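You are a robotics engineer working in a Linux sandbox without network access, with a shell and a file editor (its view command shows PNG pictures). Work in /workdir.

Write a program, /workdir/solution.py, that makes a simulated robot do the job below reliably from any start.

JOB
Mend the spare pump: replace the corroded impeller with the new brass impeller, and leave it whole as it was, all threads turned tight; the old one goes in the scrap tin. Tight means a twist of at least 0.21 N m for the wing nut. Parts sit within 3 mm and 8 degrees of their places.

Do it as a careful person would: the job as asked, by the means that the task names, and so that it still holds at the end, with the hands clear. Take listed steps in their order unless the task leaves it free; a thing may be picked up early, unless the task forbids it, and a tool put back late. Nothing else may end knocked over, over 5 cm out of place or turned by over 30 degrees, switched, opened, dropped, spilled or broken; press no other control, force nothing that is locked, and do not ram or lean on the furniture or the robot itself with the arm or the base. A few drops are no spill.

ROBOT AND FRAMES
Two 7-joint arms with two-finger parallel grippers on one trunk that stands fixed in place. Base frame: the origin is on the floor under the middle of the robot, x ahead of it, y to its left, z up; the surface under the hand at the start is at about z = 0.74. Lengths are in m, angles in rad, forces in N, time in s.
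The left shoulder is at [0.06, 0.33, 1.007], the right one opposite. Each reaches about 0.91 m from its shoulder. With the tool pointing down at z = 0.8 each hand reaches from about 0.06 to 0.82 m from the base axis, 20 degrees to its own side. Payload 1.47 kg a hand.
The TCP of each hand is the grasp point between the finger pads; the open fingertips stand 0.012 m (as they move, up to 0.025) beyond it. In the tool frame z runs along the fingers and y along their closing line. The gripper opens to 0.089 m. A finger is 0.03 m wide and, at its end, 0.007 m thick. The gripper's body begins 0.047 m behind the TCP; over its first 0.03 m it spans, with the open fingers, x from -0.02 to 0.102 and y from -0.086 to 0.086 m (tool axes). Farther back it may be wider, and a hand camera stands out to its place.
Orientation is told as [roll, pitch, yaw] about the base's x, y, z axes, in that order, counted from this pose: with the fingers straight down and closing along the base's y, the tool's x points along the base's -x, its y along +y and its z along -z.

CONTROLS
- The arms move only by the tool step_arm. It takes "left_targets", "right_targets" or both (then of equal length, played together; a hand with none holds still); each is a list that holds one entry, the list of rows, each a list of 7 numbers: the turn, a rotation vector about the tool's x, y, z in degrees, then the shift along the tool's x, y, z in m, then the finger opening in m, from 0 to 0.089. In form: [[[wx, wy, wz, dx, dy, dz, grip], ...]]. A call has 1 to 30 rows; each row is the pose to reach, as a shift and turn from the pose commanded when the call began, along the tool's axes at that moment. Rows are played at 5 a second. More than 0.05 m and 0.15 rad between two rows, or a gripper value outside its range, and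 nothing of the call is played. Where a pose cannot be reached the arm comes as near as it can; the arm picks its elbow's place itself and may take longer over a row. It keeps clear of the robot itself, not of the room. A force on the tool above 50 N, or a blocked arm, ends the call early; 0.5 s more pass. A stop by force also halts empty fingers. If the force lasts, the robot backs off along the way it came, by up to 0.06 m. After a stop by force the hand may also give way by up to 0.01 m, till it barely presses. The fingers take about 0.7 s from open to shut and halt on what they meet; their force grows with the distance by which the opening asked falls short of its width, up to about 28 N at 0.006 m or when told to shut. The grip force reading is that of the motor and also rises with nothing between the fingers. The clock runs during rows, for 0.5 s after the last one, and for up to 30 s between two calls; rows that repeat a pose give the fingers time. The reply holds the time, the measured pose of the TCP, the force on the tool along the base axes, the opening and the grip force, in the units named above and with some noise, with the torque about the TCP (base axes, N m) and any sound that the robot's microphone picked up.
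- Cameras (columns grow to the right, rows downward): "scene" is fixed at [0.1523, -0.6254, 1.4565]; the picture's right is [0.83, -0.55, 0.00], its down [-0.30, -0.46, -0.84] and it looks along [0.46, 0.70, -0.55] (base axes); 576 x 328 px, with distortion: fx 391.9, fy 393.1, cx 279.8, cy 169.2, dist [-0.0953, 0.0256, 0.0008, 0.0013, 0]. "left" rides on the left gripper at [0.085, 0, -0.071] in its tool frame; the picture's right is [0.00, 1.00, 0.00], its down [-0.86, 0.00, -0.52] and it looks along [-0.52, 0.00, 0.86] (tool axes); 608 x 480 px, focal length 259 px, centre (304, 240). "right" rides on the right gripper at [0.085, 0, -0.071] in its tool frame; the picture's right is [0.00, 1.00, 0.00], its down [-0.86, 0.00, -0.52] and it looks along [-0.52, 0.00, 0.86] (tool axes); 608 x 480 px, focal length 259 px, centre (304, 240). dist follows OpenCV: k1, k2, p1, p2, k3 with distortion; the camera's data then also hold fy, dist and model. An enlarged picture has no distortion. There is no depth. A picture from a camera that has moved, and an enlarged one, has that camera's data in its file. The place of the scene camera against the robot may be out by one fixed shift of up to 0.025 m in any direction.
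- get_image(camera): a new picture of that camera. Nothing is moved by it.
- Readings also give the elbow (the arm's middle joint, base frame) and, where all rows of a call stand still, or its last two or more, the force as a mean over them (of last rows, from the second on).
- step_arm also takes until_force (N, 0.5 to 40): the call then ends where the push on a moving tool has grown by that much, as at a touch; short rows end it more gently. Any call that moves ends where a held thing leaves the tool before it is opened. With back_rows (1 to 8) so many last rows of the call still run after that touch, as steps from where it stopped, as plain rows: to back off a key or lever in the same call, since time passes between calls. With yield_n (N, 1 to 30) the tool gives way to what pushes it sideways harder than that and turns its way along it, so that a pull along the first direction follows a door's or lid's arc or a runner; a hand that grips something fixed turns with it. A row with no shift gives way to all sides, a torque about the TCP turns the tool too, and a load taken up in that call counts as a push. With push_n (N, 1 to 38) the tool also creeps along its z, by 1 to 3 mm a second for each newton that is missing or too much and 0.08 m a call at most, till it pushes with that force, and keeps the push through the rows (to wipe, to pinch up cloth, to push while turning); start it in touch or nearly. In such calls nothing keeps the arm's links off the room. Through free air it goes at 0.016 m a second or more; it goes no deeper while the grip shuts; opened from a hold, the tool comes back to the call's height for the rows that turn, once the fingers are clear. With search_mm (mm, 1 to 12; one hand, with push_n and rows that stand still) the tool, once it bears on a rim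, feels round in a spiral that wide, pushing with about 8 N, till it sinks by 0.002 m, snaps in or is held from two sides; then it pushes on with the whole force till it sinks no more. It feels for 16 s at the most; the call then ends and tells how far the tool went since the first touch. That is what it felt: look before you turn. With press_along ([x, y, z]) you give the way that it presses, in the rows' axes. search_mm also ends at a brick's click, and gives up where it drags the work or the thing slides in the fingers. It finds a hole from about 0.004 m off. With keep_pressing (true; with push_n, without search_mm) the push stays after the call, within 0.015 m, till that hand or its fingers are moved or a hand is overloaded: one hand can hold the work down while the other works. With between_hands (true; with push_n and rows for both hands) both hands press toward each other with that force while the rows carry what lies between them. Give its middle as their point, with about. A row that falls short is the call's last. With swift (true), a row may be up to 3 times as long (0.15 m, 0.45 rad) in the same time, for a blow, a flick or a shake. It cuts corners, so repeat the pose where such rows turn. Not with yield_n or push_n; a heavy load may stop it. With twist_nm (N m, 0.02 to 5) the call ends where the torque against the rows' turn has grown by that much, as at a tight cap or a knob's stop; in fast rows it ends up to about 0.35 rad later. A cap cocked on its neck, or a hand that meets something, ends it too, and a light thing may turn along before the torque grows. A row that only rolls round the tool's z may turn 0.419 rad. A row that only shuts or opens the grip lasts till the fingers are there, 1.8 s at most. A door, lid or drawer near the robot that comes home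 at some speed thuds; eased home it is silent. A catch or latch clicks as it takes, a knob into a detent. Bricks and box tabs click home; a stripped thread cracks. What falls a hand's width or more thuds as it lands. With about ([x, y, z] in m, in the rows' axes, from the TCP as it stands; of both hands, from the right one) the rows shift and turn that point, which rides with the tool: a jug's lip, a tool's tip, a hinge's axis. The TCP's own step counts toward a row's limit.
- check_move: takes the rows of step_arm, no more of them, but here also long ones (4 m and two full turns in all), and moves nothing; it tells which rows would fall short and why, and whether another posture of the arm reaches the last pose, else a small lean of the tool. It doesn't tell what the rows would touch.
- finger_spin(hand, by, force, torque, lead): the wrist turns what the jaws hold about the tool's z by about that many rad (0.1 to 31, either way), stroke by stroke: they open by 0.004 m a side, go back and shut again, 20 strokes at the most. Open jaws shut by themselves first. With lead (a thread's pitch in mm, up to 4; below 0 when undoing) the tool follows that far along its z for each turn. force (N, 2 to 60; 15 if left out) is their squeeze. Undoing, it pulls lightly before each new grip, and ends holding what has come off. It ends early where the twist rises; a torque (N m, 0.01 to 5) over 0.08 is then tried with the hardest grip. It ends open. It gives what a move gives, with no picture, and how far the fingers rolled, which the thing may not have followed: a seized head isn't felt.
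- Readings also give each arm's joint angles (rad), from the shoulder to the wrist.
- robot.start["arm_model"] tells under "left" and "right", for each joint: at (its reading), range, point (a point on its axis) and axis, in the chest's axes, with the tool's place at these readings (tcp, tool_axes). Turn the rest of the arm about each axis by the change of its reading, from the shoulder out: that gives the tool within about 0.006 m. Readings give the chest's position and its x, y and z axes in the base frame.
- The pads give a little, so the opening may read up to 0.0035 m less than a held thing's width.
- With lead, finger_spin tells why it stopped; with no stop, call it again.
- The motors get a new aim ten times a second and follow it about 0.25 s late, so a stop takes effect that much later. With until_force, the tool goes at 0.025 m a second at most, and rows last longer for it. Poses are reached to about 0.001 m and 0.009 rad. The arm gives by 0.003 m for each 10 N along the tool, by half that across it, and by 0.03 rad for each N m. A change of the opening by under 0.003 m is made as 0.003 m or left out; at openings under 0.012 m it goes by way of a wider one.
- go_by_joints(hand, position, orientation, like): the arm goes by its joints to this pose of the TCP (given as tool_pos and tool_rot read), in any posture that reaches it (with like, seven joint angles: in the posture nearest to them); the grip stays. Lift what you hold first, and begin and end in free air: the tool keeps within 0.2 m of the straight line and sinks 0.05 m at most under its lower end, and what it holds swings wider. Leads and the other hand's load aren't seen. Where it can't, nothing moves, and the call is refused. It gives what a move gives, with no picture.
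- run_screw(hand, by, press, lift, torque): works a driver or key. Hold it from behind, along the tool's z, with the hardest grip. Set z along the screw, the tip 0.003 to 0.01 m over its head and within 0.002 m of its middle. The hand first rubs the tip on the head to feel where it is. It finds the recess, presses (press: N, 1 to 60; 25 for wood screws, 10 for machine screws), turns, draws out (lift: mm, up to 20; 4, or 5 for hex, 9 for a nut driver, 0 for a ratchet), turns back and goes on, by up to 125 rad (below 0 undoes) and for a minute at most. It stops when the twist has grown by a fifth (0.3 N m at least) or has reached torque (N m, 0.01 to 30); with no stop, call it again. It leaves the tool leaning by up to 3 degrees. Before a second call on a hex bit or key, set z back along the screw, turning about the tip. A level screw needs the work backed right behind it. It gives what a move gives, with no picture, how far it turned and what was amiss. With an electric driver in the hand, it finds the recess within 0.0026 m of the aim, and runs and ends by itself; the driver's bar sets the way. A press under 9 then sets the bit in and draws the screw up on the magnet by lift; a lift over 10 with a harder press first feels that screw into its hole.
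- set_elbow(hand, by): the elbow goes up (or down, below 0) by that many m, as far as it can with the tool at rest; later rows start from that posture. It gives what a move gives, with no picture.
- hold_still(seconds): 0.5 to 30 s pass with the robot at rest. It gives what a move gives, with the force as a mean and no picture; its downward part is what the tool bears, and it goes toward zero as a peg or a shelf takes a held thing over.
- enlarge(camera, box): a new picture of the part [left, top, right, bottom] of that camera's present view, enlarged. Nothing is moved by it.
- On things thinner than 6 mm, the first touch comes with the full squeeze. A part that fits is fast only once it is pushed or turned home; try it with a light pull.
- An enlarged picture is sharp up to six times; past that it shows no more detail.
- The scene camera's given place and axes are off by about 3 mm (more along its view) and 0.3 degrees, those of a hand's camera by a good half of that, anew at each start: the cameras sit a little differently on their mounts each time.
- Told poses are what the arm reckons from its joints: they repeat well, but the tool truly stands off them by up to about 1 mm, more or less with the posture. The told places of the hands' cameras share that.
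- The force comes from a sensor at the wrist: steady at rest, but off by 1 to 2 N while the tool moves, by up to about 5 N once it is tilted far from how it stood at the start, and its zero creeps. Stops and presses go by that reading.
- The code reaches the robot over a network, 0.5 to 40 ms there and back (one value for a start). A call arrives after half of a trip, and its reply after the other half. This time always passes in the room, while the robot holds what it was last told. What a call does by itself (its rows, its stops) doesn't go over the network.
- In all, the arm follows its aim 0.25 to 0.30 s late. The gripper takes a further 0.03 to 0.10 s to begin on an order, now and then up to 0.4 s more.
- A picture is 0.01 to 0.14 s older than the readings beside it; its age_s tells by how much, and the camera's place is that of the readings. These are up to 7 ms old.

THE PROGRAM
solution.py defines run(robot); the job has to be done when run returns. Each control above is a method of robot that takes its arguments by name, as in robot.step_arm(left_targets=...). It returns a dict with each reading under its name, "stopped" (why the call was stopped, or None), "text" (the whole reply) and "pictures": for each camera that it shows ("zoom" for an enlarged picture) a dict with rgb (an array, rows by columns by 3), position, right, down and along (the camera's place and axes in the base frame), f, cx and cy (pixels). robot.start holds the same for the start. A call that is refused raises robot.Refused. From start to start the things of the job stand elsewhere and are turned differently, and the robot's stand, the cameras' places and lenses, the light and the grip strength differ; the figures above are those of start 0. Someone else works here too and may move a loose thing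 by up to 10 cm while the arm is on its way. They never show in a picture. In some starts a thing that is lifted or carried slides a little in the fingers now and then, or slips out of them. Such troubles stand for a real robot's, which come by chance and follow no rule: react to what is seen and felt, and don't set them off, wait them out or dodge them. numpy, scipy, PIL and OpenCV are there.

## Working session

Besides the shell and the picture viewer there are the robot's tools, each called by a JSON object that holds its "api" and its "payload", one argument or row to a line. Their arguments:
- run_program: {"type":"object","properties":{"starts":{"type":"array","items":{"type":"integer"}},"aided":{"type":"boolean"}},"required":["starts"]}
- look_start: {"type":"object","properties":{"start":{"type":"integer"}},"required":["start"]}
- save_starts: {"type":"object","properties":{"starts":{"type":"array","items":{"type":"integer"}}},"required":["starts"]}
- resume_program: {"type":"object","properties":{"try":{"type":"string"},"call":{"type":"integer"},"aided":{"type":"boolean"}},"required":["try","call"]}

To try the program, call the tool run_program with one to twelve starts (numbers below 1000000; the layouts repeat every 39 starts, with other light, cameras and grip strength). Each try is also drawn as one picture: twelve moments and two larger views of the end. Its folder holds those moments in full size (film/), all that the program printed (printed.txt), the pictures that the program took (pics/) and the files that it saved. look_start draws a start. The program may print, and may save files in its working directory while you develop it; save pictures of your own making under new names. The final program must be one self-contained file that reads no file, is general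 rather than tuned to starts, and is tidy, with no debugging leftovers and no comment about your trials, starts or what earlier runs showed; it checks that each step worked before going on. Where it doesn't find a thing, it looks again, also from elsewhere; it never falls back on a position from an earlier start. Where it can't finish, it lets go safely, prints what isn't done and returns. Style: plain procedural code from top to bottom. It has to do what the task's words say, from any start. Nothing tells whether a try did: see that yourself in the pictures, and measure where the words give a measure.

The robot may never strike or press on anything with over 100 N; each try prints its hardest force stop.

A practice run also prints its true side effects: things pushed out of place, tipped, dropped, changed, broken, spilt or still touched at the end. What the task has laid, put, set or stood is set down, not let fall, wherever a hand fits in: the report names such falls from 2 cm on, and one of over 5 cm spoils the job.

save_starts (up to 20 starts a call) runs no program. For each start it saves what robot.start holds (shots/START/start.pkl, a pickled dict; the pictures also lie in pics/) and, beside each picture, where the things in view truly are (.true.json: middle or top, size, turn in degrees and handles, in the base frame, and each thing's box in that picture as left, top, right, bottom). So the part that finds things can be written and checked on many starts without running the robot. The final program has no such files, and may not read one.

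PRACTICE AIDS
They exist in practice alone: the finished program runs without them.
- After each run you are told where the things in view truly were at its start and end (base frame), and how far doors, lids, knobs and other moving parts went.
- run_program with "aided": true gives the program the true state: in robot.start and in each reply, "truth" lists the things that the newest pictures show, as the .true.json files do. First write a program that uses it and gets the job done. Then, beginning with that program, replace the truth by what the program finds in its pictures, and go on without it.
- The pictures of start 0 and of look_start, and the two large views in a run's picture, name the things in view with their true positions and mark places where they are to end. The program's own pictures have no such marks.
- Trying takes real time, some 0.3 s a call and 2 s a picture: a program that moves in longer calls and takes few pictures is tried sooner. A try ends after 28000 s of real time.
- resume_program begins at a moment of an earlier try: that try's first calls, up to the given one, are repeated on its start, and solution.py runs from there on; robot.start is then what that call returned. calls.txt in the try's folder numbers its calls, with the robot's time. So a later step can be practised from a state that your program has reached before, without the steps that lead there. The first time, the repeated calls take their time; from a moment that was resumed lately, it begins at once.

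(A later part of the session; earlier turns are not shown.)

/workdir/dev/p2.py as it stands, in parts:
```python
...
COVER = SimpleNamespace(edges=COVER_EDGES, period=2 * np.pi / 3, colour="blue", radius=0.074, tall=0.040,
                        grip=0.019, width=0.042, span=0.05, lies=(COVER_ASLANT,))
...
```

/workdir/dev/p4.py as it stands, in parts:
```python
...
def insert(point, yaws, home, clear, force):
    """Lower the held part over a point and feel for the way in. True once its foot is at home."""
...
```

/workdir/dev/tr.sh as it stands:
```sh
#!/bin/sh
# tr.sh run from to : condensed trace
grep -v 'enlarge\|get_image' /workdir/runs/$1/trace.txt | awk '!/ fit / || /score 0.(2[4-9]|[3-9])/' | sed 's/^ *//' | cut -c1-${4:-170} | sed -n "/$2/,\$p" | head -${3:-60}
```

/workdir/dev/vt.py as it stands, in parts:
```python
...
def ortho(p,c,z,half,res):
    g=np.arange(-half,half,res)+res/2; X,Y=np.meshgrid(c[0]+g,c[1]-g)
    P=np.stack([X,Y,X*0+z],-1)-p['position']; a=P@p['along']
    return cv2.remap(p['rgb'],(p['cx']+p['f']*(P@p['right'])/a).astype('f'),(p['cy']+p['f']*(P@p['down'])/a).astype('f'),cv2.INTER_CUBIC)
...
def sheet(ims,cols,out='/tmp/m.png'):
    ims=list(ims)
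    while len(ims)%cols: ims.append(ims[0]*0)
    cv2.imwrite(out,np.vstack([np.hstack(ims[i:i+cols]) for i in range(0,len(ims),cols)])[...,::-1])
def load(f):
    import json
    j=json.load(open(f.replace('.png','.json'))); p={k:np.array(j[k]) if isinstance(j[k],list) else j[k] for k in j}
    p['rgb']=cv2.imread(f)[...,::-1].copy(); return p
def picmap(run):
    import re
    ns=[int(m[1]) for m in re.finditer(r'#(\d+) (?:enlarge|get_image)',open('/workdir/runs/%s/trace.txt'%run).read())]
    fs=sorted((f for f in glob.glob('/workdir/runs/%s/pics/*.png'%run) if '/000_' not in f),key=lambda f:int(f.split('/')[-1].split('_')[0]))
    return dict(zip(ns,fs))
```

```bash
cd /workdir && sh dev/tr.sh 026_start27 'DROP cover' 50 190
```

```text
DROP cover [0.0000 0.0000 0.2037 0.0000 0.0000 2.9289]
#287 t543 l n1  p 0.6302 0.2506 0.9435 l 0.003 -0.003 y 2.925 F -0.2 0.3 0.3 Mz 0.01 w 0.0000 q 0.2 -0.1 -0.10 
! insert Trouble the cover slipped out of the fingers
! fit_cover Trouble the cover slipped out of the fingers
> recover cover
> search cover
#288 t544 l n4  p 0.6255 0.2520 1.0400 l -0.000 -0.002 y 2.925 F 0.0 0.5 0.1 Mz 0.02 w 0.0000 q 0.2 -0.1 -0.10 
fit COVER_ASLANT [0.5022 0.4484 0.7398 3.1497] score 0.27 TRUE [0.51, 0.439, 0.76] foot 0.740 yaw -137 tilt 180
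fit COVER [0.6296 0.2508 0.8555 3.1421] score 0.36 TRUE [0.51, 0.439, 0.76] foot 0.740 yaw -137 tilt 180
#292 t552 l n3  p 0.5716 0.2638 0.9506 l -0.000 -0.002 y 2.925 F -0.6 0.5 0.5 Mz 0.02 w 0.0000 q 0.2 -0.1 -0.10 
fit COVER [0.6298 0.2508 0.8571 3.1472] score 0.37 TRUE [0.51, 0.439, 0.76] foot 0.740 yaw -137 tilt 180
< search COVER[0.6298 0.2508 0.8571 3.1472]0.37
> back_on_stud cover
< back_on_stud False
> choose_berth cover [0.4500 0.0000] 0.0600
#294 t555 l n7  p 0.4554 -0.0007 1.0396 l 0.002 -0.000 y 2.927 F 0.1 0.4 0.2 Mz 0.02 w 0.0000 q 0.5 0.2 0.50 
> rescue cover .
> rescue_plan cover .
< rescue_plan (left,[0.6298 0.2508 0.8848 0.0000 -0.0000 3.1472],(0.0000,0.0000))
#296 t557 l n7  p 0.6310 0.2506 0.9510 l -0.002 -0.000 y 3.144 F -0.1 -0.2 1.0 Mz 0.01 w 0.0642 q 0.2 -0.1 0.11 
#297 t558 l n3  p 0.6301 0.2512 0.9500 l -0.002 -0.000 y 3.147 F -0.1 0.3 0.2 Mz 0.02 w 0.0638 q 0.2 -0.1 0.11 
#298 t562 l n18 {'until_force': 4.0} p 0.6303 0.2510 0.9148 l -0.002 -0.000 y 3.147 F -0.3 0.4 0.5 Mz 0.02 w 0.0638 q 0.2 -0.1 0.11 
#299 t566 l n16 {'until_force': 4.0} p 0.6297 0.2511 0.8850 l -0.002 -0.000 y 3.148 F -0.3 0.1 0.4 Mz 0.02 w 0.0638 q 0.2 -0.1 0.11 
#300 t567 l n1  p 0.6298 0.2505 0.8853 l -0.004 -0.000 y 3.147 F -0.1 -1.1 0.5 Mz 0.01 w 0.0175 q 0.2 -0.1 0.11 
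#301 t569 l n9 {'until_force': 15.0} p 0.6298 0.2505 0.8853 l -0.005 0.002 y 3.148 F -1.4 -0.5 0.4 Mz 0.01 w 0.0175 q 0.2 -0.1 0.11 STOP 5: touch
#302 t570 l n1  p 0.6301 0.2508 0.8857 l 0.003 0.002 y 3.148 F -0.2 0.5 0.4 Mz 0.02 w 0.0638 q 0.2 -0.1 0.11 
#303 t572 l n2  p 0.6298 0.2509 0.9491 l 0.003 0.002 y 3.148 F -0.1 0.3 0.4 Mz 0.03 w 0.0638 q 0.2 -0.1 0.12 
> search cover
#304 t573 l n3  p 0.6243 0.2506 1.0392 l -0.002 0.002 y 3.148 F -0.3 0.3 0.4 Mz 0.02 w 0.0000 q 0.2 -0.1 0.12 
fit COVER_ASLANT [0.5016 0.4485 0.7398 3.1472] score 0.28 TRUE [0.51, 0.439, 0.76] foot 0.740 yaw -137 tilt 180
fit COVER [0.6292 0.2505 0.8563 3.1421] score 0.35 TRUE [0.51, 0.439, 0.76] foot 0.740 yaw -137 tilt 180
#308 t581 l n3  p 0.5708 0.2501 0.9500 l 0.000 -0.000 y 3.147 F 0.1 0.3 0.1 Mz 0.01 w 0.0000 q 0.3 -0.1 0.15 
fit COVER [0.6305 0.2503 0.8555 3.1396] score 0.36 TRUE [0.51, 0.439, 0.76] foot 0.740 yaw -137 tilt 180
< search COVER[0.6305 0.2503 0.8555 3.1396]0.36
> back_on_stud cover
< back_on_stud False
> choose_berth cover [0.4500 0.0000] 0.0600
#310 t584 l n7  p 0.4557 -0.0006 1.0402 l 0.000 -0.000 y 3.147 F -0.1 0.2 0.6 Mz 0.01 w 0.0000 q 0.6 0.2 0.72 
> rescue cover .
> rescue_plan cover .
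< rescue_plan (left,[0.6305 0.2503 0.8848 -0.0000 0.0000 1.0452],(0.0000,0.0000))
#312 t589 l n16  p 0.6306 0.2496 0.9500 l 0.000 -0.000 y 1.047 F -0.1 0.4 0.2 Mz 0.01 w 0.0638 q 0.1 0.1 -1.93 
#313 t590 l n3  p 0.6307 0.2498 0.9501 l 0.000 -0.000 y 1.047 F -0.1 0.3 0.3 Mz 0.02 w 0.0638 q 0.1 0.1 -1.93 
#314 t594 l n18 {'until_force': 4.0} p 0.6306 0.2497 0.9145 l 0.001 0.002 y 1.047 F 0.1 0.1 0.5 Mz 0.02 w 0.0638 q 0.1 0.1 -1.93 
#315 t598 l n16 {'until_force': 4.0} p 0.6310 0.2500 0.8846 l 0.001 0.002 y 1.047 F 0.0 0.3 0.3 Mz 0.01 w 0.0638 q 0.1 0.1 -1.93 
#316 t599 l n1  p 0.6305 0.2504 0.8845 l 0.001 0.002 y 1.047 F -2.5 1.2 0.9 Mz 0.02 w 0.0175 q 0.1 0.1 -1.93 
#317 t600 l n9 {'until_force': 15.0} p 0.6305 0.2504 0.8845 l 0.001 0.002 y 1.047 F -0.6 0.5 0.4 Mz 0.02 w 0.0175 q 0.1 0.1 -1.93 STOP 5: touch
#318 t602 l n1  p 0.6307 0.2503 0.8853 l 0.001 0.002 y 1.047 F -0.1 0.3 0.3 Mz 0.01 w 0.0638 q 0.1 0.1 -1.93 
#319 t602 l n2  p 0.6303 0.2503 0.9498 l 0.001 0.002 y 1.047 F -0.1 0.2 -0.1 Mz 0.02 w 0.0638 q 0.1 0.1 -1.93 
> search cover
```

```bash
cd /workdir && sh dev/tr.sh 026_start29 'DROP second' 50 190
```

```text
DROP second wing nut [0.0311 -0.0535 0.1960 0.0000 0.0000 4.2528]
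#392 t717 l n1  p 0.6614 0.0465 0.9347 l 0.000 -0.000 y 4.257 F 0.2 0.5 -0.2 Mz -0.02 w 0.0000 q 0.3 0.2 1.61 
! insert Trouble the second wing nut slipped out of the fingers
! start_thread Trouble the second wing nut slipped out of the fingers
! screw_on Trouble the second wing nut slipped out of the fingers
> recover second wing nut
> search second wing nut
#393 t718 l n1  p 0.6615 0.0462 0.9486 l 0.001 0.002 y 4.257 F 0.1 0.0 -0.2 Mz -0.03 w 0.0000 q 0.3 0.2 1.61 
#394 t720 l n9  p 0.6670 0.0467 1.0389 l 0.006 -0.097 y 3.208 F -0.3 0.2 0.2 Mz -0.03 w 0.0000 q 0.3 0.3 0.59 
fit NUT_ON_SIDE [0.8393 -0.0893 0.7391 2.2384] score 0.29 TRUE [0.838, -0.088, 0.747] foot 0.735 yaw 39 tilt 90
#408 t752 l n10  p 0.3598 0.3790 1.0593 l -0.002 -0.005 y 3.145 F 0.0 -0.2 -0.4 Mz -0.01 w 0.0000 q -0.1 -0.0 -0.15 
#409 t755 r n12  p 0.7965 -0.0883 0.9486 l 0.001 -0.340 y 3.143 F 0.7 0.4 -0.5 Mz -0.01 w 0.0000 q 0.3 0.1 0.42 
fit NUT_ON_SIDE [0.8391 -0.0876 0.7391 2.2384] score 0.34 TRUE [0.838, -0.088, 0.747] foot 0.735 yaw 39 tilt 90
< search NUT_ON_SIDE[0.8391 -0.0876 0.7391 2.2384]0.34
> choose_berth second wing nut [0.4500 0.0000] 0.0600
#411 t759 r n12  p 0.3606 -0.3793 1.0596 l 0.002 0.002 y 3.145 F 0.3 0.7 0.1 Mz -0.03 w 0.0000 q -0.1 -0.1 -0.13 
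#412 t762 l n9  p 0.4559 0.0004 1.0387 l 0.000 -0.000 y 3.145 F -0.1 0.4 -0.4 Mz -0.03 w 0.0000 q 0.1 0.6 0.76 
> rescue second wing nut .
> rescue_plan second wing nut .
< rescue_plan (right,[0.8313 -0.0896 0.7464 0.0932 -0.3477 3.4034],(0.3600,0.0080))
#414 t766 l n9  p 0.3602 0.3782 1.0594 l -0.002 -0.002 y 3.143 F -0.4 0.3 -0.3 Mz -0.03 w 0.0000 q -0.2 0.0 -0.16 
#415 t769 r n11  p 0.7569 -0.1083 0.9475 l 0.094 -0.340 y 3.406 F 0.1 0.4 -0.1 Mz -0.01 w 0.0471 q 0.2 0.2 0.12 
#416 t770 r n3  p 0.7574 -0.1085 0.9485 l 0.092 -0.342 y 3.404 F 0.1 0.2 0.1 Mz -0.01 w 0.0475 q 0.2 0.2 0.12 
#417 t772 r n3  p 0.7571 -0.1090 0.9486 l 0.098 -0.349 y 3.403 F 0.4 0.4 0.1 Mz -0.03 w 0.0471 q 0.2 0.2 0.12 
#418 t780 r n25 {'until_force': 4.0} p 0.8203 -0.0914 0.7746 l 0.099 -0.349 y 3.405 F 0.1 0.3 -0.2 Mz -0.03 w 0.0475 q 0.3 0.1 0.11 
#419 t784 r n16 {'until_force': 4.0} p 0.8308 -0.0887 0.7467 l 0.099 -0.349 y 3.405 F 0.4 0.2 0.3 Mz 0.00 w 0.0475 q 0.3 0.1 0.10 
#420 t785 r n1  p 0.8307 -0.0887 0.7466 l 0.100 -0.348 y 3.404 F 0.3 0.3 0.1 Mz -0.01 w 0.0194 q 0.3 0.1 0.10 
#421 t787 r n9 {'until_force': 15.0} p 0.8309 -0.0887 0.7709 l 0.099 -0.348 y 3.403 F 0.6 0.3 -0.2 Mz -0.01 w 0.0194 q 0.3 0.1 0.10 
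#422 t789 r n6  p 0.7570 -0.1091 0.9496 l 0.098 -0.350 y 3.402 F 0.3 0.3 0.3 Mz -0.01 w 0.0194 q 0.2 0.1 0.11 
> park right
> set_down right [0.5320 -0.0860 0.7391]
#423 t791 r n7  p 0.5233 -0.0886 0.9484 l 0.096 -0.347 y 3.406 F 0.2 -0.3 -0.7 Mz 0.01 w 0.0194 q 0.3 0.2 0.33 
#424 t793 r n6  p 0.5230 -0.0873 0.7872 l 0.096 -0.348 y 3.406 F 0.3 0.4 0.0 Mz -0.02 w 0.0194 q 0.4 0.1 0.65 
HELD second wing nut [0.5230 -0.0873 0.7872 0.0960 -0.3480 3.4056] turn -1.165 TRUE [0.531, -0.085, 0.788] foot 0.777 yaw 12 tilt 93
#426 t798 r n25 {'until_force': 4.0} p 0.5242 -0.0861 0.7479 l 0.098 -0.352 y 3.408 F -1.3 1.4 4.3 Mz 0.00 w 0.0148 q 0.5 -0.0 0.76 STOP 24: touch
#427 t799 r n1  p 0.5244 -0.0862 0.7485 l 0.096 -0.354 y 3.407 F 0.7 -0.4 1.3 Mz 0.00 w 0.0285 q 0.5 -0.0 0.77 
#428 t800 r n1  p 0.5233 -0.0881 0.7666 l 0.096 -0.352 y 3.407 F 0.3 0.4 0.0 Mz -0.01 w 0.0285 q 0.4 0.0 0.71 
> search second wing nut
#429 t802 r n4  p 0.5238 -0.0889 0.9463 l 0.094 -0.349 y 3.405 F 0.1 0.4 -0.2 Mz -0.01 w 0.0285 q 0.3 0.2 0.32 
#430 t803 r n3  p 0.5268 -0.0882 1.0358 l 0.001 -0.004 y 3.405 F -0.6 0.1 -0.3 Mz -0.02 w 0.0160 q 0.3 0.2 0.24 
#439 t814 r n2  p 0.5737 -0.1010 1.0372 l -0.001 -0.002 y 3.405 F 0.3 0.4 -0.2 Mz -0.02 w 0.0160 q 0.3 0.2 0.20 
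#449 t829 r n5  p 0.3551 -0.1013 1.0369 l -0.002 -0.001 y 3.405 F 0.5 0.7 0.4 Mz -0.01 w 0.0156 q 0.3 0.3 0.30 
#451 t832 r n6  p 0.3598 -0.3798 1.0564 l 0.004 0.002 y 3.145 F 0.3 0.7 0.0 Mz -0.02 w 0.0156 q 0.1 -0.2 -0.07 
#452 t835 l n7  p 0.5743 0.1500 1.0408 l 0.000 -0.000 y 3.145 F 0.2 0.2 -0.8 Mz -0.02 w 0.0000 q 0.1 0.3 0.39 
#466 t867 l n6  p 0.6162 0.3899 0.9492 l 0.000 -0.000 y 3.143 F 0.0 0.1 -0.2 Mz -0.02 w 0.0000 q -0.2 0.2 -0.07 
#468 t870 l n6  p 0.3603 0.3789 1.0587 l -0.002 -0.002 y 3.143 F 0.0 0.3 -0.5 Mz -0.02 w 0.0000 q -0.3 0.1 -0.22 
#469 t872 r n5  p 0.5736 -0.3503 1.0379 l 0.004 0.000 y 3.145 F 0.3 0.3 -0.3 Mz -0.03 w 0.0156 q 0.1 -0.2 -0.06 
#477 t879 r n8  p 0.8262 -0.0926 1.0371 l 0.144 -0.509 y 3.403 F 0.3 0.0 0.0 Mz 0.01 w 0.0156 q 0.3 -0.0 0.04 
#491 t913 r n12  p 0.3592 -0.3808 1.0551 l 0.003 0.002 y 3.141 F 0.1 0.5 -0.1 Mz -0.02 w 0.0156 q 0.1 -0.2 -0.04 
#492 t914 r n3  p 0.3605 -0.3797 1.0604 l -0.005 -0.002 y 3.143 F 0.2 0.7 -0.2 Mz -0.03 w 0.0156 q 0.1 -0.2 -0.04 
```

```bash
cd /workdir && grep -A400 'DROP brass' runs/026_start30/trace.txt | grep 'fit \|DROP' | sed 's/^ *//' | cut -c1-150 | head -30; ls runs/026_start30/pics | tail -50 | tr '\n' ' '
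```

```text
DROP brass impeller [-0.0232 -0.0185 0.2100 0.0000 0.0000 3.1762]
fit BRASS [0.5972 -0.1529 0.7395 0.3695] score 0.11 TRUE [0.623, -0.159, 0.758] foot 0.722 yaw -15 tilt 135
fit BRASS [0.6179 -0.1536 0.7395 0.8211] score 0.10 TRUE [0.623, -0.159, 0.758] foot 0.722 yaw -15 tilt 135
fit BRASS [0.6275 -0.1566 0.7395 0.0827] score 0.10 TRUE [0.623, -0.159, 0.758] foot 0.722 yaw -15 tilt 135
fit BRASS [0.6240 -0.1717 0.7395 0.4301] score 0.12 TRUE [0.623, -0.159, 0.758] foot 0.722 yaw -15 tilt 135
fit BRASS [0.6532 0.2952 0.7395 0.0331] score 0.04 TRUE [0.623, -0.159, 0.758] foot 0.722 yaw -15 tilt 135
fit BRASS [0.5945 -0.1515 0.7395 -0.1820] score 0.10 TRUE [0.623, -0.159, 0.758] foot 0.722 yaw -15 tilt 135
fit BRASS [0.6190 -0.1513 0.7395 0.7715] score 0.11 TRUE [0.623, -0.159, 0.758] foot 0.722 yaw -15 tilt 135
fit BRASS [0.6274 -0.1526 0.7395 0.0938] score 0.11 TRUE [0.623, -0.159, 0.758] foot 0.722 yaw -15 tilt 135
fit BRASS [0.6240 -0.1679 0.7395 0.2157] score 0.12 TRUE [0.623, -0.159, 0.758] foot 0.722 yaw -15 tilt 135
fit BRASS [0.6534 0.2903 0.7395 0.2426] score 0.04 TRUE [0.623, -0.159, 0.758] foot 0.722 yaw -15 tilt 135
300_left.json 300_left.png 303_right.json 303_right.png 305_right.json 305_right.png 307_right.json 307_right.png 310_left.json 310_left.png 311_zoom.json 311_zoom.png 313_left.json 313_left.png 314_zoom.json 314_zoom.png 316_left.json 316_left.png 317_zoom.json 317_zoom.png 319_left.json 319_left.png 322_left.json 322_left.png 325_right.json 325_right.png 326_zoom.json 326_zoom.png 329_left.json 329_left.png 331_left.json 331_left.png 334_right.json 334_right.png 335_zoom.json 335_zoom.png 337_right.json 337_right.png 341_left.json 341_left.png 343_left.json 343_left.png 345_left.json 345_left.png 348_right.json 348_right.png 350_right.json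 350_right.png 352_right.json 352_right.png 
```

```bash
cd /workdir && sh dev/tr.sh 026_start26 '#570 ' 40 230
```

```text
#570 t1077 l n3  p 0.2524 0.0320 0.9484 l 0.001 -0.006 y 2.759 F -0.1 -0.5 0.8 Mz 0.02 w 0.0000 q -0.2 1.6 -1.89 
fit NUT [0.3263 0.0022 0.7394 1.4486] score 0.47 TRUE [0.327, 0.001, 0.75] foot 0.740 yaw -97 tilt 0
< search NUT[0.3263 0.0022 0.7394 1.4486]0.47
> stands_free third wing nut
< stands_free True
> screw_on third wing nut
> start_thread third wing nut 6.9362
> fetch third wing nut
> find left third wing nut
fit NUT [0.3264 0.0022 0.7394 1.4564] score 0.46 TRUE [0.327, 0.001, 0.75] foot 0.740 yaw -97 tilt 0
< find [0.3264 0.0022 0.7394 1.4564]
> carrier third wing nut [0.3264 0.0022 0.7394 1.4564]
< carrier (left,(0.0000,0.0000))
> take left third wing nut (0.0000,0.0000)
> grasp left third wing nut [0.3264 0.0022 0.7524 0.0000 -0.0000 4.5980]
#573 t1081 l n14  p 0.3263 0.0018 0.9493 l -0.001 -0.007 y 4.599 F -0.2 -0.5 0.6 Mz 0.02 w 0.0181 q 0.2 1.0 -0.42 
#574 t1083 l n6  p 0.3271 0.0018 0.7681 l 0.000 -0.005 y 4.597 F 0.2 -0.7 0.7 Mz 0.01 w 0.0181 q 0.4 0.8 -0.26 
fit NUT [0.3266 0.0009 0.7394 1.4486] score 0.44 TRUE [0.327, 0.001, 0.75] foot 0.740 yaw -97 tilt 0
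#576 t1085 l n6 {'until_force': 4.0} p 0.3270 0.0015 0.7522 l 0.001 -0.005 y 4.595 F -0.1 -0.8 0.4 Mz 0.02 w 0.0181 q 0.4 0.8 -0.24 
#577 t1086 l n1  p 0.3271 0.0016 0.7520 l 0.001 -0.005 y 4.595 F 0.0 -0.9 0.8 Mz 0.01 w 0.0041 q 0.4 0.8 -0.24 
> lift left third wing nut (0.0000,0.0000) 25.0000
#578 t1088 l n6 {'until_force': 25.0} p 0.3270 0.0020 0.7672 l 0.001 -0.005 y 4.595 F -0.1 -0.7 0.2 Mz 0.01 w 0.0041 q 0.4 0.8 -0.25 
< lift True
> fetch third wing nut
> insert [0.6609 0.1541 0.8734 3.1436] (6.9362) 0.1400 0.1460 6.0000
#579 t1090 l n6  p 0.3264 0.0020 0.9493 l 0.001 -0.005 y 4.595 F 0.2 -0.6 0.3 Mz 0.01 w 0.0041 q 0.2 1.0 -0.42 
#580 t1093 l n17  p 0.5461 0.1016 0.9500 l -0.001 -0.005 y 6.135 F 0.1 -0.8 0.5 Mz 0.02 w 0.0041 q 0.3 0.5 0.42  left hand out of reach, approached as far as the arm can: row 12 (row 12: joint 6 at its end (1 is at the shoulder); 
#581 t1094 l n8  p 0.5487 0.1032 0.9487 l -0.003 -0.007 y 6.159 F 0.2 -0.7 0.5 Mz 0.02 w 0.0041 q 0.3 0.5 0.43  left hand out of reach, approached as far as the arm can: row 1 (row 1: joint 6 at its end (1 is at the shoulder); sho
#582 t1095 l n8  p 0.5513 0.1064 0.9487 l -0.003 -0.014 y 6.187 F -0.1 -0.7 0.5 Mz 0.01 w 0.0041 q 0.3 0.5 0.46  left hand out of reach, approached as far as the arm can: row 1 (row 1: joint 6 at its end (1 is at the shoulder); sh
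#583 t1096 l n8  p 0.5522 0.1071 0.9485 l -0.003 -0.014 y 6.194 F -0.1 -0.5 0.5 Mz 0.02 w 0.0041 q 0.3 0.5 0.46  left hand out of reach, approached as far as the arm can: row 1 (row 1: joint 6 at its end (1 is at the shoulder); sh
! insert Trouble the left arm did not get to its pose
! start_thread Trouble the left arm did not get to its pose
! screw_on Trouble the left arm did not get to its pose
> screw_on third wing nut
> start_thread third wing nut 7.4483
> fetch third wing nut
> insert [0.6609 0.1541 0.8734 3.1436] (7.4483) 0.1400 0.1460 6.0000
#584 t1097 l n4  p 0.5522 0.1070 0.9488 l -0.005 -0.015 y 6.712 F -0.1 -0.5 0.7 Mz 0.02 w 0.0041 q 0.3 0.5 0.99 
#585 t1098 l n8  p 0.5534 0.1088 0.9472 l -0.003 -0.014 y 6.725 F -0.1 -0.6 0.5 Mz 0.01 w 0.0041 q 0.3 0.5 0.99  left hand out of reach, approached as far as the arm can: row 1 (row 1: joint 6 at its end (1 is at the shoulder); sh
#586 t1098 l n8  p 0.5550 0.1097 0.9475 l -0.005 -0.018 y 6.742 F -0.4 -0.5 0.6 Mz 0.01 w 0.0041 q 0.3 0.5 1.00  left hand out of reach, approached as far as the arm can: row 1 (row 1: joint 6 at its end (1 is at the shoulder); sh
```

```bash
cd /workdir && sh dev/tr.sh 026_start17 'DROP cover' 75 170 | grep -v '^#.*q [-0-9. ]*$'; echo; sh dev/tr.sh 026_start28 'DROP cover' 40 170
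```

```text
DROP cover [-0.0460 0.0375 0.2100 0.0000 0.0000 3.0398]
! check_hold Trouble the cover slipped out of the fingers
! fit_cover Trouble the cover slipped out of the fingers
> recover cover
> search cover
fit COVER [0.6291 0.1496 0.8556 3.1396] score 0.38 TRUE [0.319, 0.223, 0.76] foot 0.740 yaw 65 tilt 0
fit COVER [0.6292 0.1499 0.8565 3.1396] score 0.38 TRUE [0.319, 0.223, 0.76] foot 0.740 yaw 65 tilt 0
fit COVER_ASLANT [0.6376 0.1491 0.8824 3.1396] score 0.34 TRUE [0.319, 0.223, 0.76] foot 0.740 yaw 65 tilt 0
< search COVER[0.6292 0.1499 0.8565 3.1396]0.38
> back_on_stud cover
< back_on_stud False
> choose_berth cover [0.4500 0.0000] 0.0600
> rescue cover .
> rescue_plan cover .
< rescue_plan (left,[0.6292 0.1499 0.8844 -0.0000 -0.0000 3.1396],(0.0000,0.0000))
#413 t790 l n9 {'until_force': 15.0} p 0.6292 0.1502 0.8843 l 0.002 0.004 y 3.141 F 0.1 0.1 -0.9 Mz 0.04 w 0.0177 q 0.7 -0.6 0.12 STOP 5: touch
> search cover
fit COVER [0.6293 0.1501 0.8556 3.1320] score 0.36 TRUE [0.319, 0.223, 0.76] foot 0.740 yaw 65 tilt 0
fit COVER [0.6297 0.1509 0.8551 3.1421] score 0.37 TRUE [0.319, 0.223, 0.76] foot 0.740 yaw 65 tilt 0
< search COVER[0.6297 0.1509 0.8551 3.1421]0.37
> back_on_stud cover
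< back_on_stud False
> choose_berth cover [0.4500 0.0000] 0.0600
> rescue cover .
> rescue_plan cover .
< rescue_plan (left,[0.6297 0.1509 0.8844 -0.0000 0.0000 1.0477],(0.0000,0.0000))
#428 t820 l n9 {'until_force': 15.0} p 0.6301 0.1503 0.8849 l 0.000 0.004 y 1.049 F 0.7 -0.7 -1.0 Mz 0.01 w 0.0177 q 0.6 -0.3 -1.90 STOP 5: touch
> search cover
fit COVER [0.3073 0.2291 0.7394 3.7578] score 0.45 TRUE [0.319, 0.223, 0.76] foot 0.740 yaw 65 tilt 0
fit COVER_ASLANT [0.3071 0.2291 0.7394 3.1421] score 0.49 TRUE [0.319, 0.223, 0.76] foot 0.740 yaw 65 tilt 0
fit COVER [0.6306 0.1515 0.8545 3.1396] score 0.38 TRUE [0.319, 0.223, 0.76] foot 0.740 yaw 65 tilt 0
fit COVER [0.3077 0.2285 0.7394 3.7604] score 0.51 TRUE [0.319, 0.223, 0.76] foot 0.740 yaw 65 tilt 0
fit COVER_ASLANT [0.3075 0.2284 0.7394 3.7578] score 0.58 TRUE [0.319, 0.223, 0.76] foot 0.740 yaw 65 tilt 0
< search COVER[0.3077 0.2285 0.7394 3.7604]0.51
> stands_free cover
< stands_free True
> fit_cover cover
> fetch cover
> find left cover
fit COVER [0.3075 0.2287 0.7394 3.7578] score 0.49 TRUE [0.319, 0.223, 0.76] foot 0.740 yaw 65 tilt 0
fit COVER_ASLANT [0.3077 0.2285 0.7394 3.7604] score 0.55 TRUE [0.319, 0.223, 0.76] foot 0.740 yaw 65 tilt 0
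< find [0.3075 0.2287 0.7394 3.7578]
> carrier cover [0.3075 0.2287 0.7394 3.7578]
< carrier (left,(0.0000,0.0000))
> take left cover (0.0000,0.0000)
> grasp left cover [0.3075 0.2287 0.7584 -0.0000 0.0000 1.0477]
fit COVER [0.3079 0.2280 0.7394 3.7680] score 0.42 TRUE [0.319, 0.223, 0.76] foot 0.740 yaw 65 tilt 0

DROP cover [0.0000 0.0000 0.2062 0.0000 0.0000 2.7477]
#269 t520 l n1  p 0.6302 0.1497 0.9456 l -0.002 0.001 y 2.744 F 0.3 -0.1 -0.2 Mz -0.02 w 0.0000 q 0.4 -0.1 -0.13 
! insert Trouble the cover slipped out of the fingers
! fit_cover Trouble the cover slipped out of the fingers
> recover cover
> search cover
#270 t521 l n3  p 0.6253 0.1514 1.0393 l -0.002 0.001 y 2.744 F 0.1 -0.1 -0.2 Mz -0.02 w 0.0000 q 0.4 -0.1 -0.12 
fit COVER [0.6292 0.1514 0.8642 3.1370] score 0.49 TRUE [0.618, 0.151, 0.886] foot 0.866 yaw -90 tilt 0
fit COVER_ASLANT [0.6290 0.1514 0.8641 3.1421] score 0.50 TRUE [0.618, 0.151, 0.886] foot 0.866 yaw -90 tilt 0
#273 t528 l n3  p 0.5742 0.1737 0.9491 l -0.002 0.001 y 2.742 F 0.1 -0.1 -0.4 Mz -0.01 w 0.0000 q 0.4 -0.1 -0.13 
fit COVER [0.6300 0.1514 0.8642 3.1497] score 0.50 TRUE [0.618, 0.151, 0.886] foot 0.866 yaw -90 tilt 0
fit COVER_ASLANT [0.6302 0.1516 0.8655 3.1370] score 0.53 TRUE [0.618, 0.151, 0.886] foot 0.866 yaw -90 tilt 0
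< search COVER[0.6300 0.1514 0.8642 3.1497]0.50
> back_on_stud cover
< back_on_stud False
> choose_berth cover [0.4500 0.0000] 0.0600
#275 t530 l n5  p 0.4548 -0.0016 1.0390 l 0.000 -0.000 y 2.745 F 0.5 0.7 -0.8 Mz -0.02 w 0.0000 q 0.6 0.1 0.31 
> rescue cover .
> rescue_plan cover .
< rescue_plan (left,[0.6300 0.1514 0.8843 0.0000 -0.0000 3.1497],(0.0000,0.0000))
#277 t533 l n6  p 0.6300 0.1520 0.9492 l 0.003 0.002 y 3.150 F 0.4 0.5 -0.5 Mz 0.01 w 0.0641 q 0.4 -0.1 0.28 
#278 t534 l n3  p 0.6299 0.1514 0.9496 l 0.003 0.000 y 3.148 F 0.3 -0.2 -0.3 Mz 0.00 w 0.0641 q 0.4 -0.1 0.28 
#279 t538 l n18 {'until_force': 4.0} p 0.6300 0.1515 0.9140 l 0.003 0.002 y 3.148 F 0.1 0.3 -0.5 Mz -0.01 w 0.0641 q 0.4 -0.2 0.27 
#280 t542 l n16 {'until_force': 4.0} p 0.6298 0.1510 0.8840 l 0.003 0.000 y 3.148 F 0.3 0.1 -0.5 Mz -0.01 w 0.0641 q 0.4 -0.2 0.27 
#281 t543 l n1  p 0.6297 0.1510 0.8839 l 0.003 0.000 y 3.148 F 0.7 0.0 -0.5 Mz -0.03 w 0.0421 q 0.4 -0.2 0.27 
#282 t546 l n9 {'until_force': 15.0} p 0.6301 0.1514 0.9090 l 0.000 -0.004 y 3.148 F -0.1 -0.4 -3.0 Mz -0.03 w 0.0421 q 0.4 -0.2 0.27 
#283 t547 l n2  p 0.6296 0.1516 0.9493 l 0.000 -0.002 y 3.148 F 0.1 0.3 -3.2 Mz -0.01 w 0.0421 q 0.4 -0.1 0.27 
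> park left
> set_down left [0.3540 -0.1060 0.7393]
#284 t549 l n11  p 0.3544 -0.1055 0.9490 l 0.000 -0.004 y 3.150 F 0.9 0.3 -2.9 Mz 0.00 w 0.0421 q 0.9 0.1 1.01 
#285 t551 l n6  p 0.3536 -0.1064 0.7884 l -0.002 -0.004 y 3.148 F -0.1 -0.7 -2.7 Mz -0.01 w 0.0421 q 0.9 0.1 1.02 
HELD cover [0.3536 -0.1064 0.7884 -0.0020 -0.0040 3.1482] turn 0.000 TRUE [0.342, -0.106, 0.788] foot 0.767 yaw -92 tilt 0
#287 t555 l n25 {'until_force': 4.0} p 0.3546 -0.1064 0.7603 l -0.002 -0.004 y 3.148 F 0.3 0.2 -2.7 Mz -0.02 w 0.0421 q 0.9 0.1 1.02 STOP 17: touch
#288 t556 l n1  p 0.3547 -0.1065 0.7605 l -0.002 -0.004 y 3.148 F 0.5 0.1 -0.2 Mz -0.01 w 0.0554 q 0.9 0.1 1.02 
#289 t557 l n1  p 0.3532 -0.1063 0.7962 l -0.002 -0.004 y 3.148 F 0.4 -0.3 -0.4 Mz -0.03 w 0.0554 q 0.9 0.1 1.02 
> search cover
#290 t558 l n4  p 0.3540 -0.1062 0.9494 l -0.002 -0.004 y 3.148 F 0.0 0.0 -0.5 Mz -0.01 w 0.0554 q 0.9 0.1 1.00 
#291 t561 l n11  p 0.3594 0.3809 1.0588 l -0.004 0.002 y 3.143 F 0.0 -0.2 -0.6 Mz -0.03 w 0.0554 q 0.5 -0.5 0.15 
#292 t563 r n6  p 0.3498 -0.1068 1.0395 l 0.000 0.003 y 3.138 F 0.3 0.3 0.2 Mz 0.00 w 0.0000 q 0.1 0.5 0.47 
fit COVER [0.3537 -0.1071 0.7393 3.1016] score 0.50 TRUE [0.343, -0.106, 0.76] foot 0.740 yaw -92 tilt 0
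```

```bash
cd /workdir && grep -n -B12 '! .*cover slipped' runs/026_start28/trace.txt | grep -v 'enlarge\|get_image' | sed 's/^[0-9]*[-:] *//' | cut -c1-190 | tail -22; echo; grep -n -B10 '! .*cover slipped' runs/026_start17/trace.txt | grep -v 'enlarge\|get_image' | sed 's/^[0-9]*[-:] *//' | cut -c1-190 | tail -14; python3 - <<'E'
import sys; sys.path.insert(0,'dev')
print(open('dev/vt.py').read()[:1500])
E
```

```text
> insert [0.6304 0.1506 0.7393 3.1446] (2.7477,2.7727,2.7227) 0.1260 0.1560 10.0000
#266 t516 l n1  p 0.6307 0.1504 0.9455 l -0.004 0.002 y 2.744 F 0.1 0.1 -2.9 Mz -0.02 w 0.0418 q 0.4 -0.1 -0.13 
#267 t517 l n1  p 0.6303 0.1496 0.9457 l -0.002 0.001 y 2.744 F 0.1 -0.1 -0.2 Mz -0.01 w 0.0500 q 0.4 -0.1 -0.13 
#268 hold_still {'seconds': 1.0}
DROP cover [0.0000 0.0000 0.2062 0.0000 0.0000 2.7477]
#269 t520 l n1  p 0.6302 0.1497 0.9456 l -0.002 0.001 y 2.744 F 0.3 -0.1 -0.2 Mz -0.02 w 0.0000 q 0.4 -0.1 -0.13 
! insert Trouble the cover slipped out of the fingers
! fit_cover Trouble the cover slipped out of the fingers
-
#301 t574 l n6  p 0.3541 -0.1064 0.7893 l -0.002 0.002 y 3.140 F 0.0 0.1 -0.2 Mz 0.00 w 0.0565 q 0.8 0.2 1.04 
fit COVER [0.3552 -0.1065 0.7393 3.1041] score 0.46 TRUE [0.343, -0.106, 0.76] foot 0.740 yaw -92 tilt 0
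#303 t577 l n11 {'until_force': 4.0} p 0.3544 -0.1064 0.7582 l -0.002 0.002 y 3.140 F 0.4 0.1 -0.3 Mz -0.01 w 0.0565 q 0.8 0.1 1.04 
#304 t579 l n1  p 0.3544 -0.1063 0.7582 l -0.002 0.000 y 3.140 F -0.1 0.2 0.4 Mz 0.03 w 0.0421 q 0.8 0.1 1.04 
> lift left cover (0.0000,0.0000) 25.0000
#305 t580 l n6 {'until_force': 25.0} p 0.3547 -0.1058 0.7730 l -0.002 0.002 y 3.140 F 0.3 0.4 -3.3 Mz -0.02 w 0.0421 q 0.8 0.1 1.03 
< lift True
> fetch cover
> check_hold cover
#306 t582 l n6  p 0.3548 -0.1059 0.9492 l 0.000 0.002 y 3.140 F 0.1 0.5 -3.4 Mz -0.02 w 0.0421 q 0.8 0.2 1.00 
#307 t584 l n11  p 0.4489 -0.0176 0.9497 l -0.004 -0.001 y 3.155 F 0.0 0.2 -0.4 Mz -0.01 w 0.0000 q 0.7 0.1 0.75 STOP 4: the held thing left the tool; the commanded pose is  heard: thud
! check_hold Trouble the cover slipped out of the fingers
! fit_cover Trouble the cover slipped out of the fingers

! check_hold Trouble the cover slipped out of the fingers
! fit_cover Trouble the cover slipped out of the fingers
-
fit COVER [0.3079 0.2280 0.7394 3.7680] score 0.42 TRUE [0.319, 0.223, 0.76] foot 0.740 yaw 65 tilt 0
#443 t841 l n11 {'until_force': 4.0} p 0.3081 0.2286 0.7584 l 0.001 0.002 y 1.049 F -0.5 -0.8 -0.9 Mz 0.03 w 0.0560 q 0.6 -0.3 -1.59 
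#444 t843 l n1  p 0.3080 0.2286 0.7584 l 0.000 -0.000 y 1.049 F -0.5 -1.1 -1.0 Mz 0.03 w 0.0416 q 0.6 -0.3 -1.59 
> lift left cover (0.0000,0.0000) 25.0000
#445 t844 l n6 {'until_force': 25.0} p 0.3078 0.2291 0.7738 l 0.001 0.002 y 1.049 F -0.4 -0.8 -3.8 Mz 0.03 w 0.0416 q 0.6 -0.3 -1.59 
< lift True
> fetch cover
> check_hold cover
#446 t846 l n6  p 0.3077 0.2285 0.8864 l -0.005 -0.004 y 1.049 F 0.1 -0.4 -1.2 Mz 0.03 w 0.0000 q 0.6 -0.2 -1.58 STOP 4: the held thing left the tool; the commanded pose is 
! check_hold Trouble the cover slipped out of the fingers
! fit_cover Trouble the cover slipped out of the fingers
import pickle,sys,numpy as np,cv2,glob
def ortho(p,c,z,half,res):
    g=np.arange(-half,half,res)+res/2; X,Y=np.meshgrid(c[0]+g,c[1]-g)
    P=np.stack([X,Y,X*0+z],-1)-p['position']; a=P@p['along']
    return cv2.remap(p['rgb'],(p['cx']+p['f']*(P@p['right'])/a).astype('f'),(p['cy']+p['f']*(P@p['down'])/a).astype('f'),cv2.INTER_CUBIC)
def grid(im,half,step):
    im=im.copy(); n=im.shape[0]
    for k in np.arange(-np.floor(half/step),np.floor(half/step)+1):
        u=int(round(n/2+k*step/half*n/2))
        if 0<=u<n: im[:,u]=im[:,u]*0.6+np.array([255,0,255])*0.4; im[u]=im[u]*0.6+np.array([255,0,255])*0.4
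    return im
def sheet(ims,cols,out='/tmp/m.png'):
    ims=list(ims)
    while len(ims)%cols: ims.append(ims[0]*0)
    cv2.imwrite(out,np.vstack([np.hstack(ims[i:i+cols]) for i in range(0,len(ims),cols)])[...,::-1])
def load(f):
    import json
    j=json.load(open(f.replace('.png','.json'))); p={k:np.array(j[k]) if isinstance(j[k],list) else j[k] for k in j}
    p['rgb']=cv2.imread(f)[...,::-1].copy(); return p
def picmap(run):
    import re
    ns=[int(m[1]) for m in re.finditer(r'#(\d+) (?:enlarge|get_image)',open('/workdir/runs/%s/trace.txt'%run).read())]
    fs=sorted((f for f in glob.glob('/workdir/runs/%s/pics/*.png'%run) if '/000_' not in f),key=lambda f:int(f.split('/')[-1].split('_')[0]))
    return dict(zip(ns,fs))
```

```bash
cd /workdir && python3 - <<'E'
import sys,re; sys.path.insert(0,'dev')
from vt import *
ims=[]
for run in ('026_start17','025_start3','026_start27'):
    pm=picmap(run); t=open(f'runs/{run}/trace.txt').read()
    ms=list(re.finditer(r'#(\d+) enlarge[^\n]*\n *fit COVER \[(\S+) (\S+) (\S+) [^\n]*score 0\.[45]',t))
    for m in (ms[0],ms[-2]):
        p=load(pm[int(m[1])]); ims.append(ortho(p,[float(m[2]),float(m[3])],float(m[4])+.008,.09,.0004))
sheet(ims,3)
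E
```

```text
(no output)
```

View /tmp/m.png

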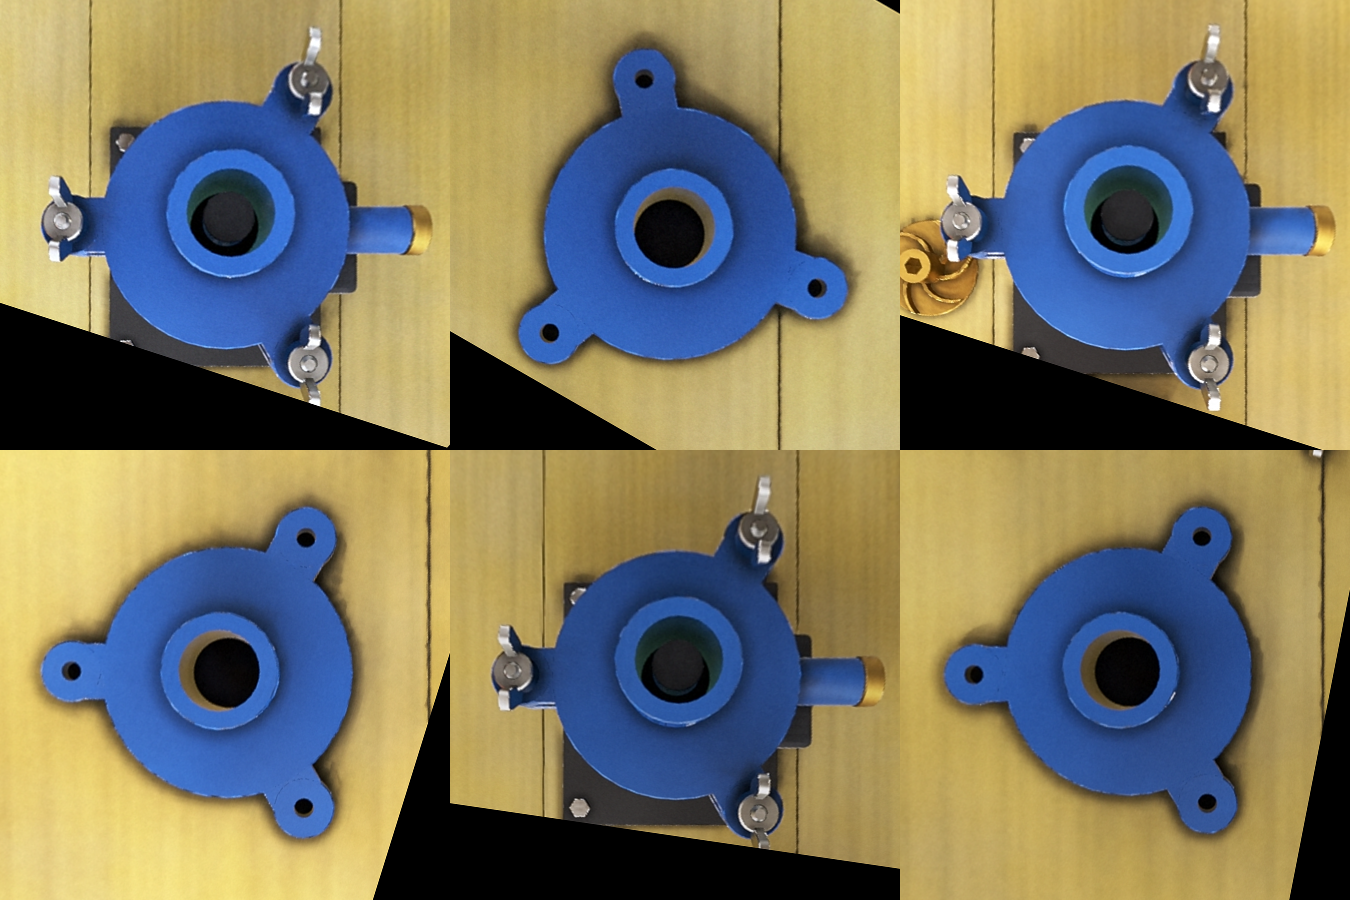

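```bash
cd /workdir && python3 - <<'E'
import pickle,numpy as np
s=pickle.load(open('shots/0/start.pkl','rb'))
m=s['arm_model']['left']
for k in range(7): print(k, m['at'][k], m['range'][k], m['axis'][k], m['point'][k])
print(m['tcp'])
E
grep -h -o 'out of reach[^;]*;' runs/02[1-6]*/trace.txt | sed 's/row [0-9]*/row/g' | sort | uniq -c | sort -rn | head; grep -c 'out of reach' runs/02[56]*/trace.txt | tr '\n' ' '
```

```text
0 1.82317 [-3.05433, 3.05433] [0.0, 0.0, -1.0] [0.06, 0.33, 0.0]
1 -0.7676 [-2.02458, 2.05949] [0.9683, -0.2497, 0.0] [0.06, 0.33, 0.0]
2 -0.9711 [-3.05433, 3.05433] [-0.1734, -0.6724, -0.7196] [0.1108, 0.527, 0.2108]
3 1.96402 [-0.05236, 3.15905] [0.6949, 0.4342, -0.5732] [0.1474, 0.4955, 0.2314]
4 -0.61383 [-3.05433, 3.05433] [-0.5782, 0.8113, -0.0863] [0.3786, 0.248, 0.3241]
5 1.65667 [-1.65806, 3.10669] [0.8143, 0.5804, 0.0008] [0.3786, 0.248, 0.3241]
6 -2.19144 [-3.05433, 3.05433] [-0.0009, 0.0, 1.0] [0.4228, 0.1861, 0.2272]
[0.423, 0.1861, 0.0774]
     19 out of reach, approached as far as the arm can: row (row: the arm is stretched;
     18 out of reach, approached as far as the arm can: row (row: joint 6 at its end (1 is at the shoulder);
      1 out of reach, approached as far as the arm can: row (row: joint 1 at its end (1 is at the shoulder);
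runs/025_start12/trace.txt:0 runs/025_start13/trace.txt:0 runs/025_start16/trace.txt:0 runs/025_start17/trace.txt:0 runs/025_start19/trace.txt:0 runs/025_start21/trace.txt:0 runs/025_start22/trace.txt:0 runs/025_start24/trace.txt:0 runs/025_start3/trace.txt:0 runs/025_start31/trace.txt:0 runs/025_start37/trace.txt:0 runs/025_start6/trace.txt:0 runs/026_start16/trace.txt:0 runs/026_start17/trace.txt:0 runs/026_start21/trace.txt:0 runs/026_start22/trace.txt:0 runs/026_start24/trace.txt:0 runs/026_start25/trace.txt:0 runs/026_start26/trace.txt:29 runs/026_start27/trace.txt:0 runs/026_start28/trace.txt:0 runs/026_start29/trace.txt:0 runs/026_start30/trace.txt:0 runs/026_start33/trace.txt:0 
```

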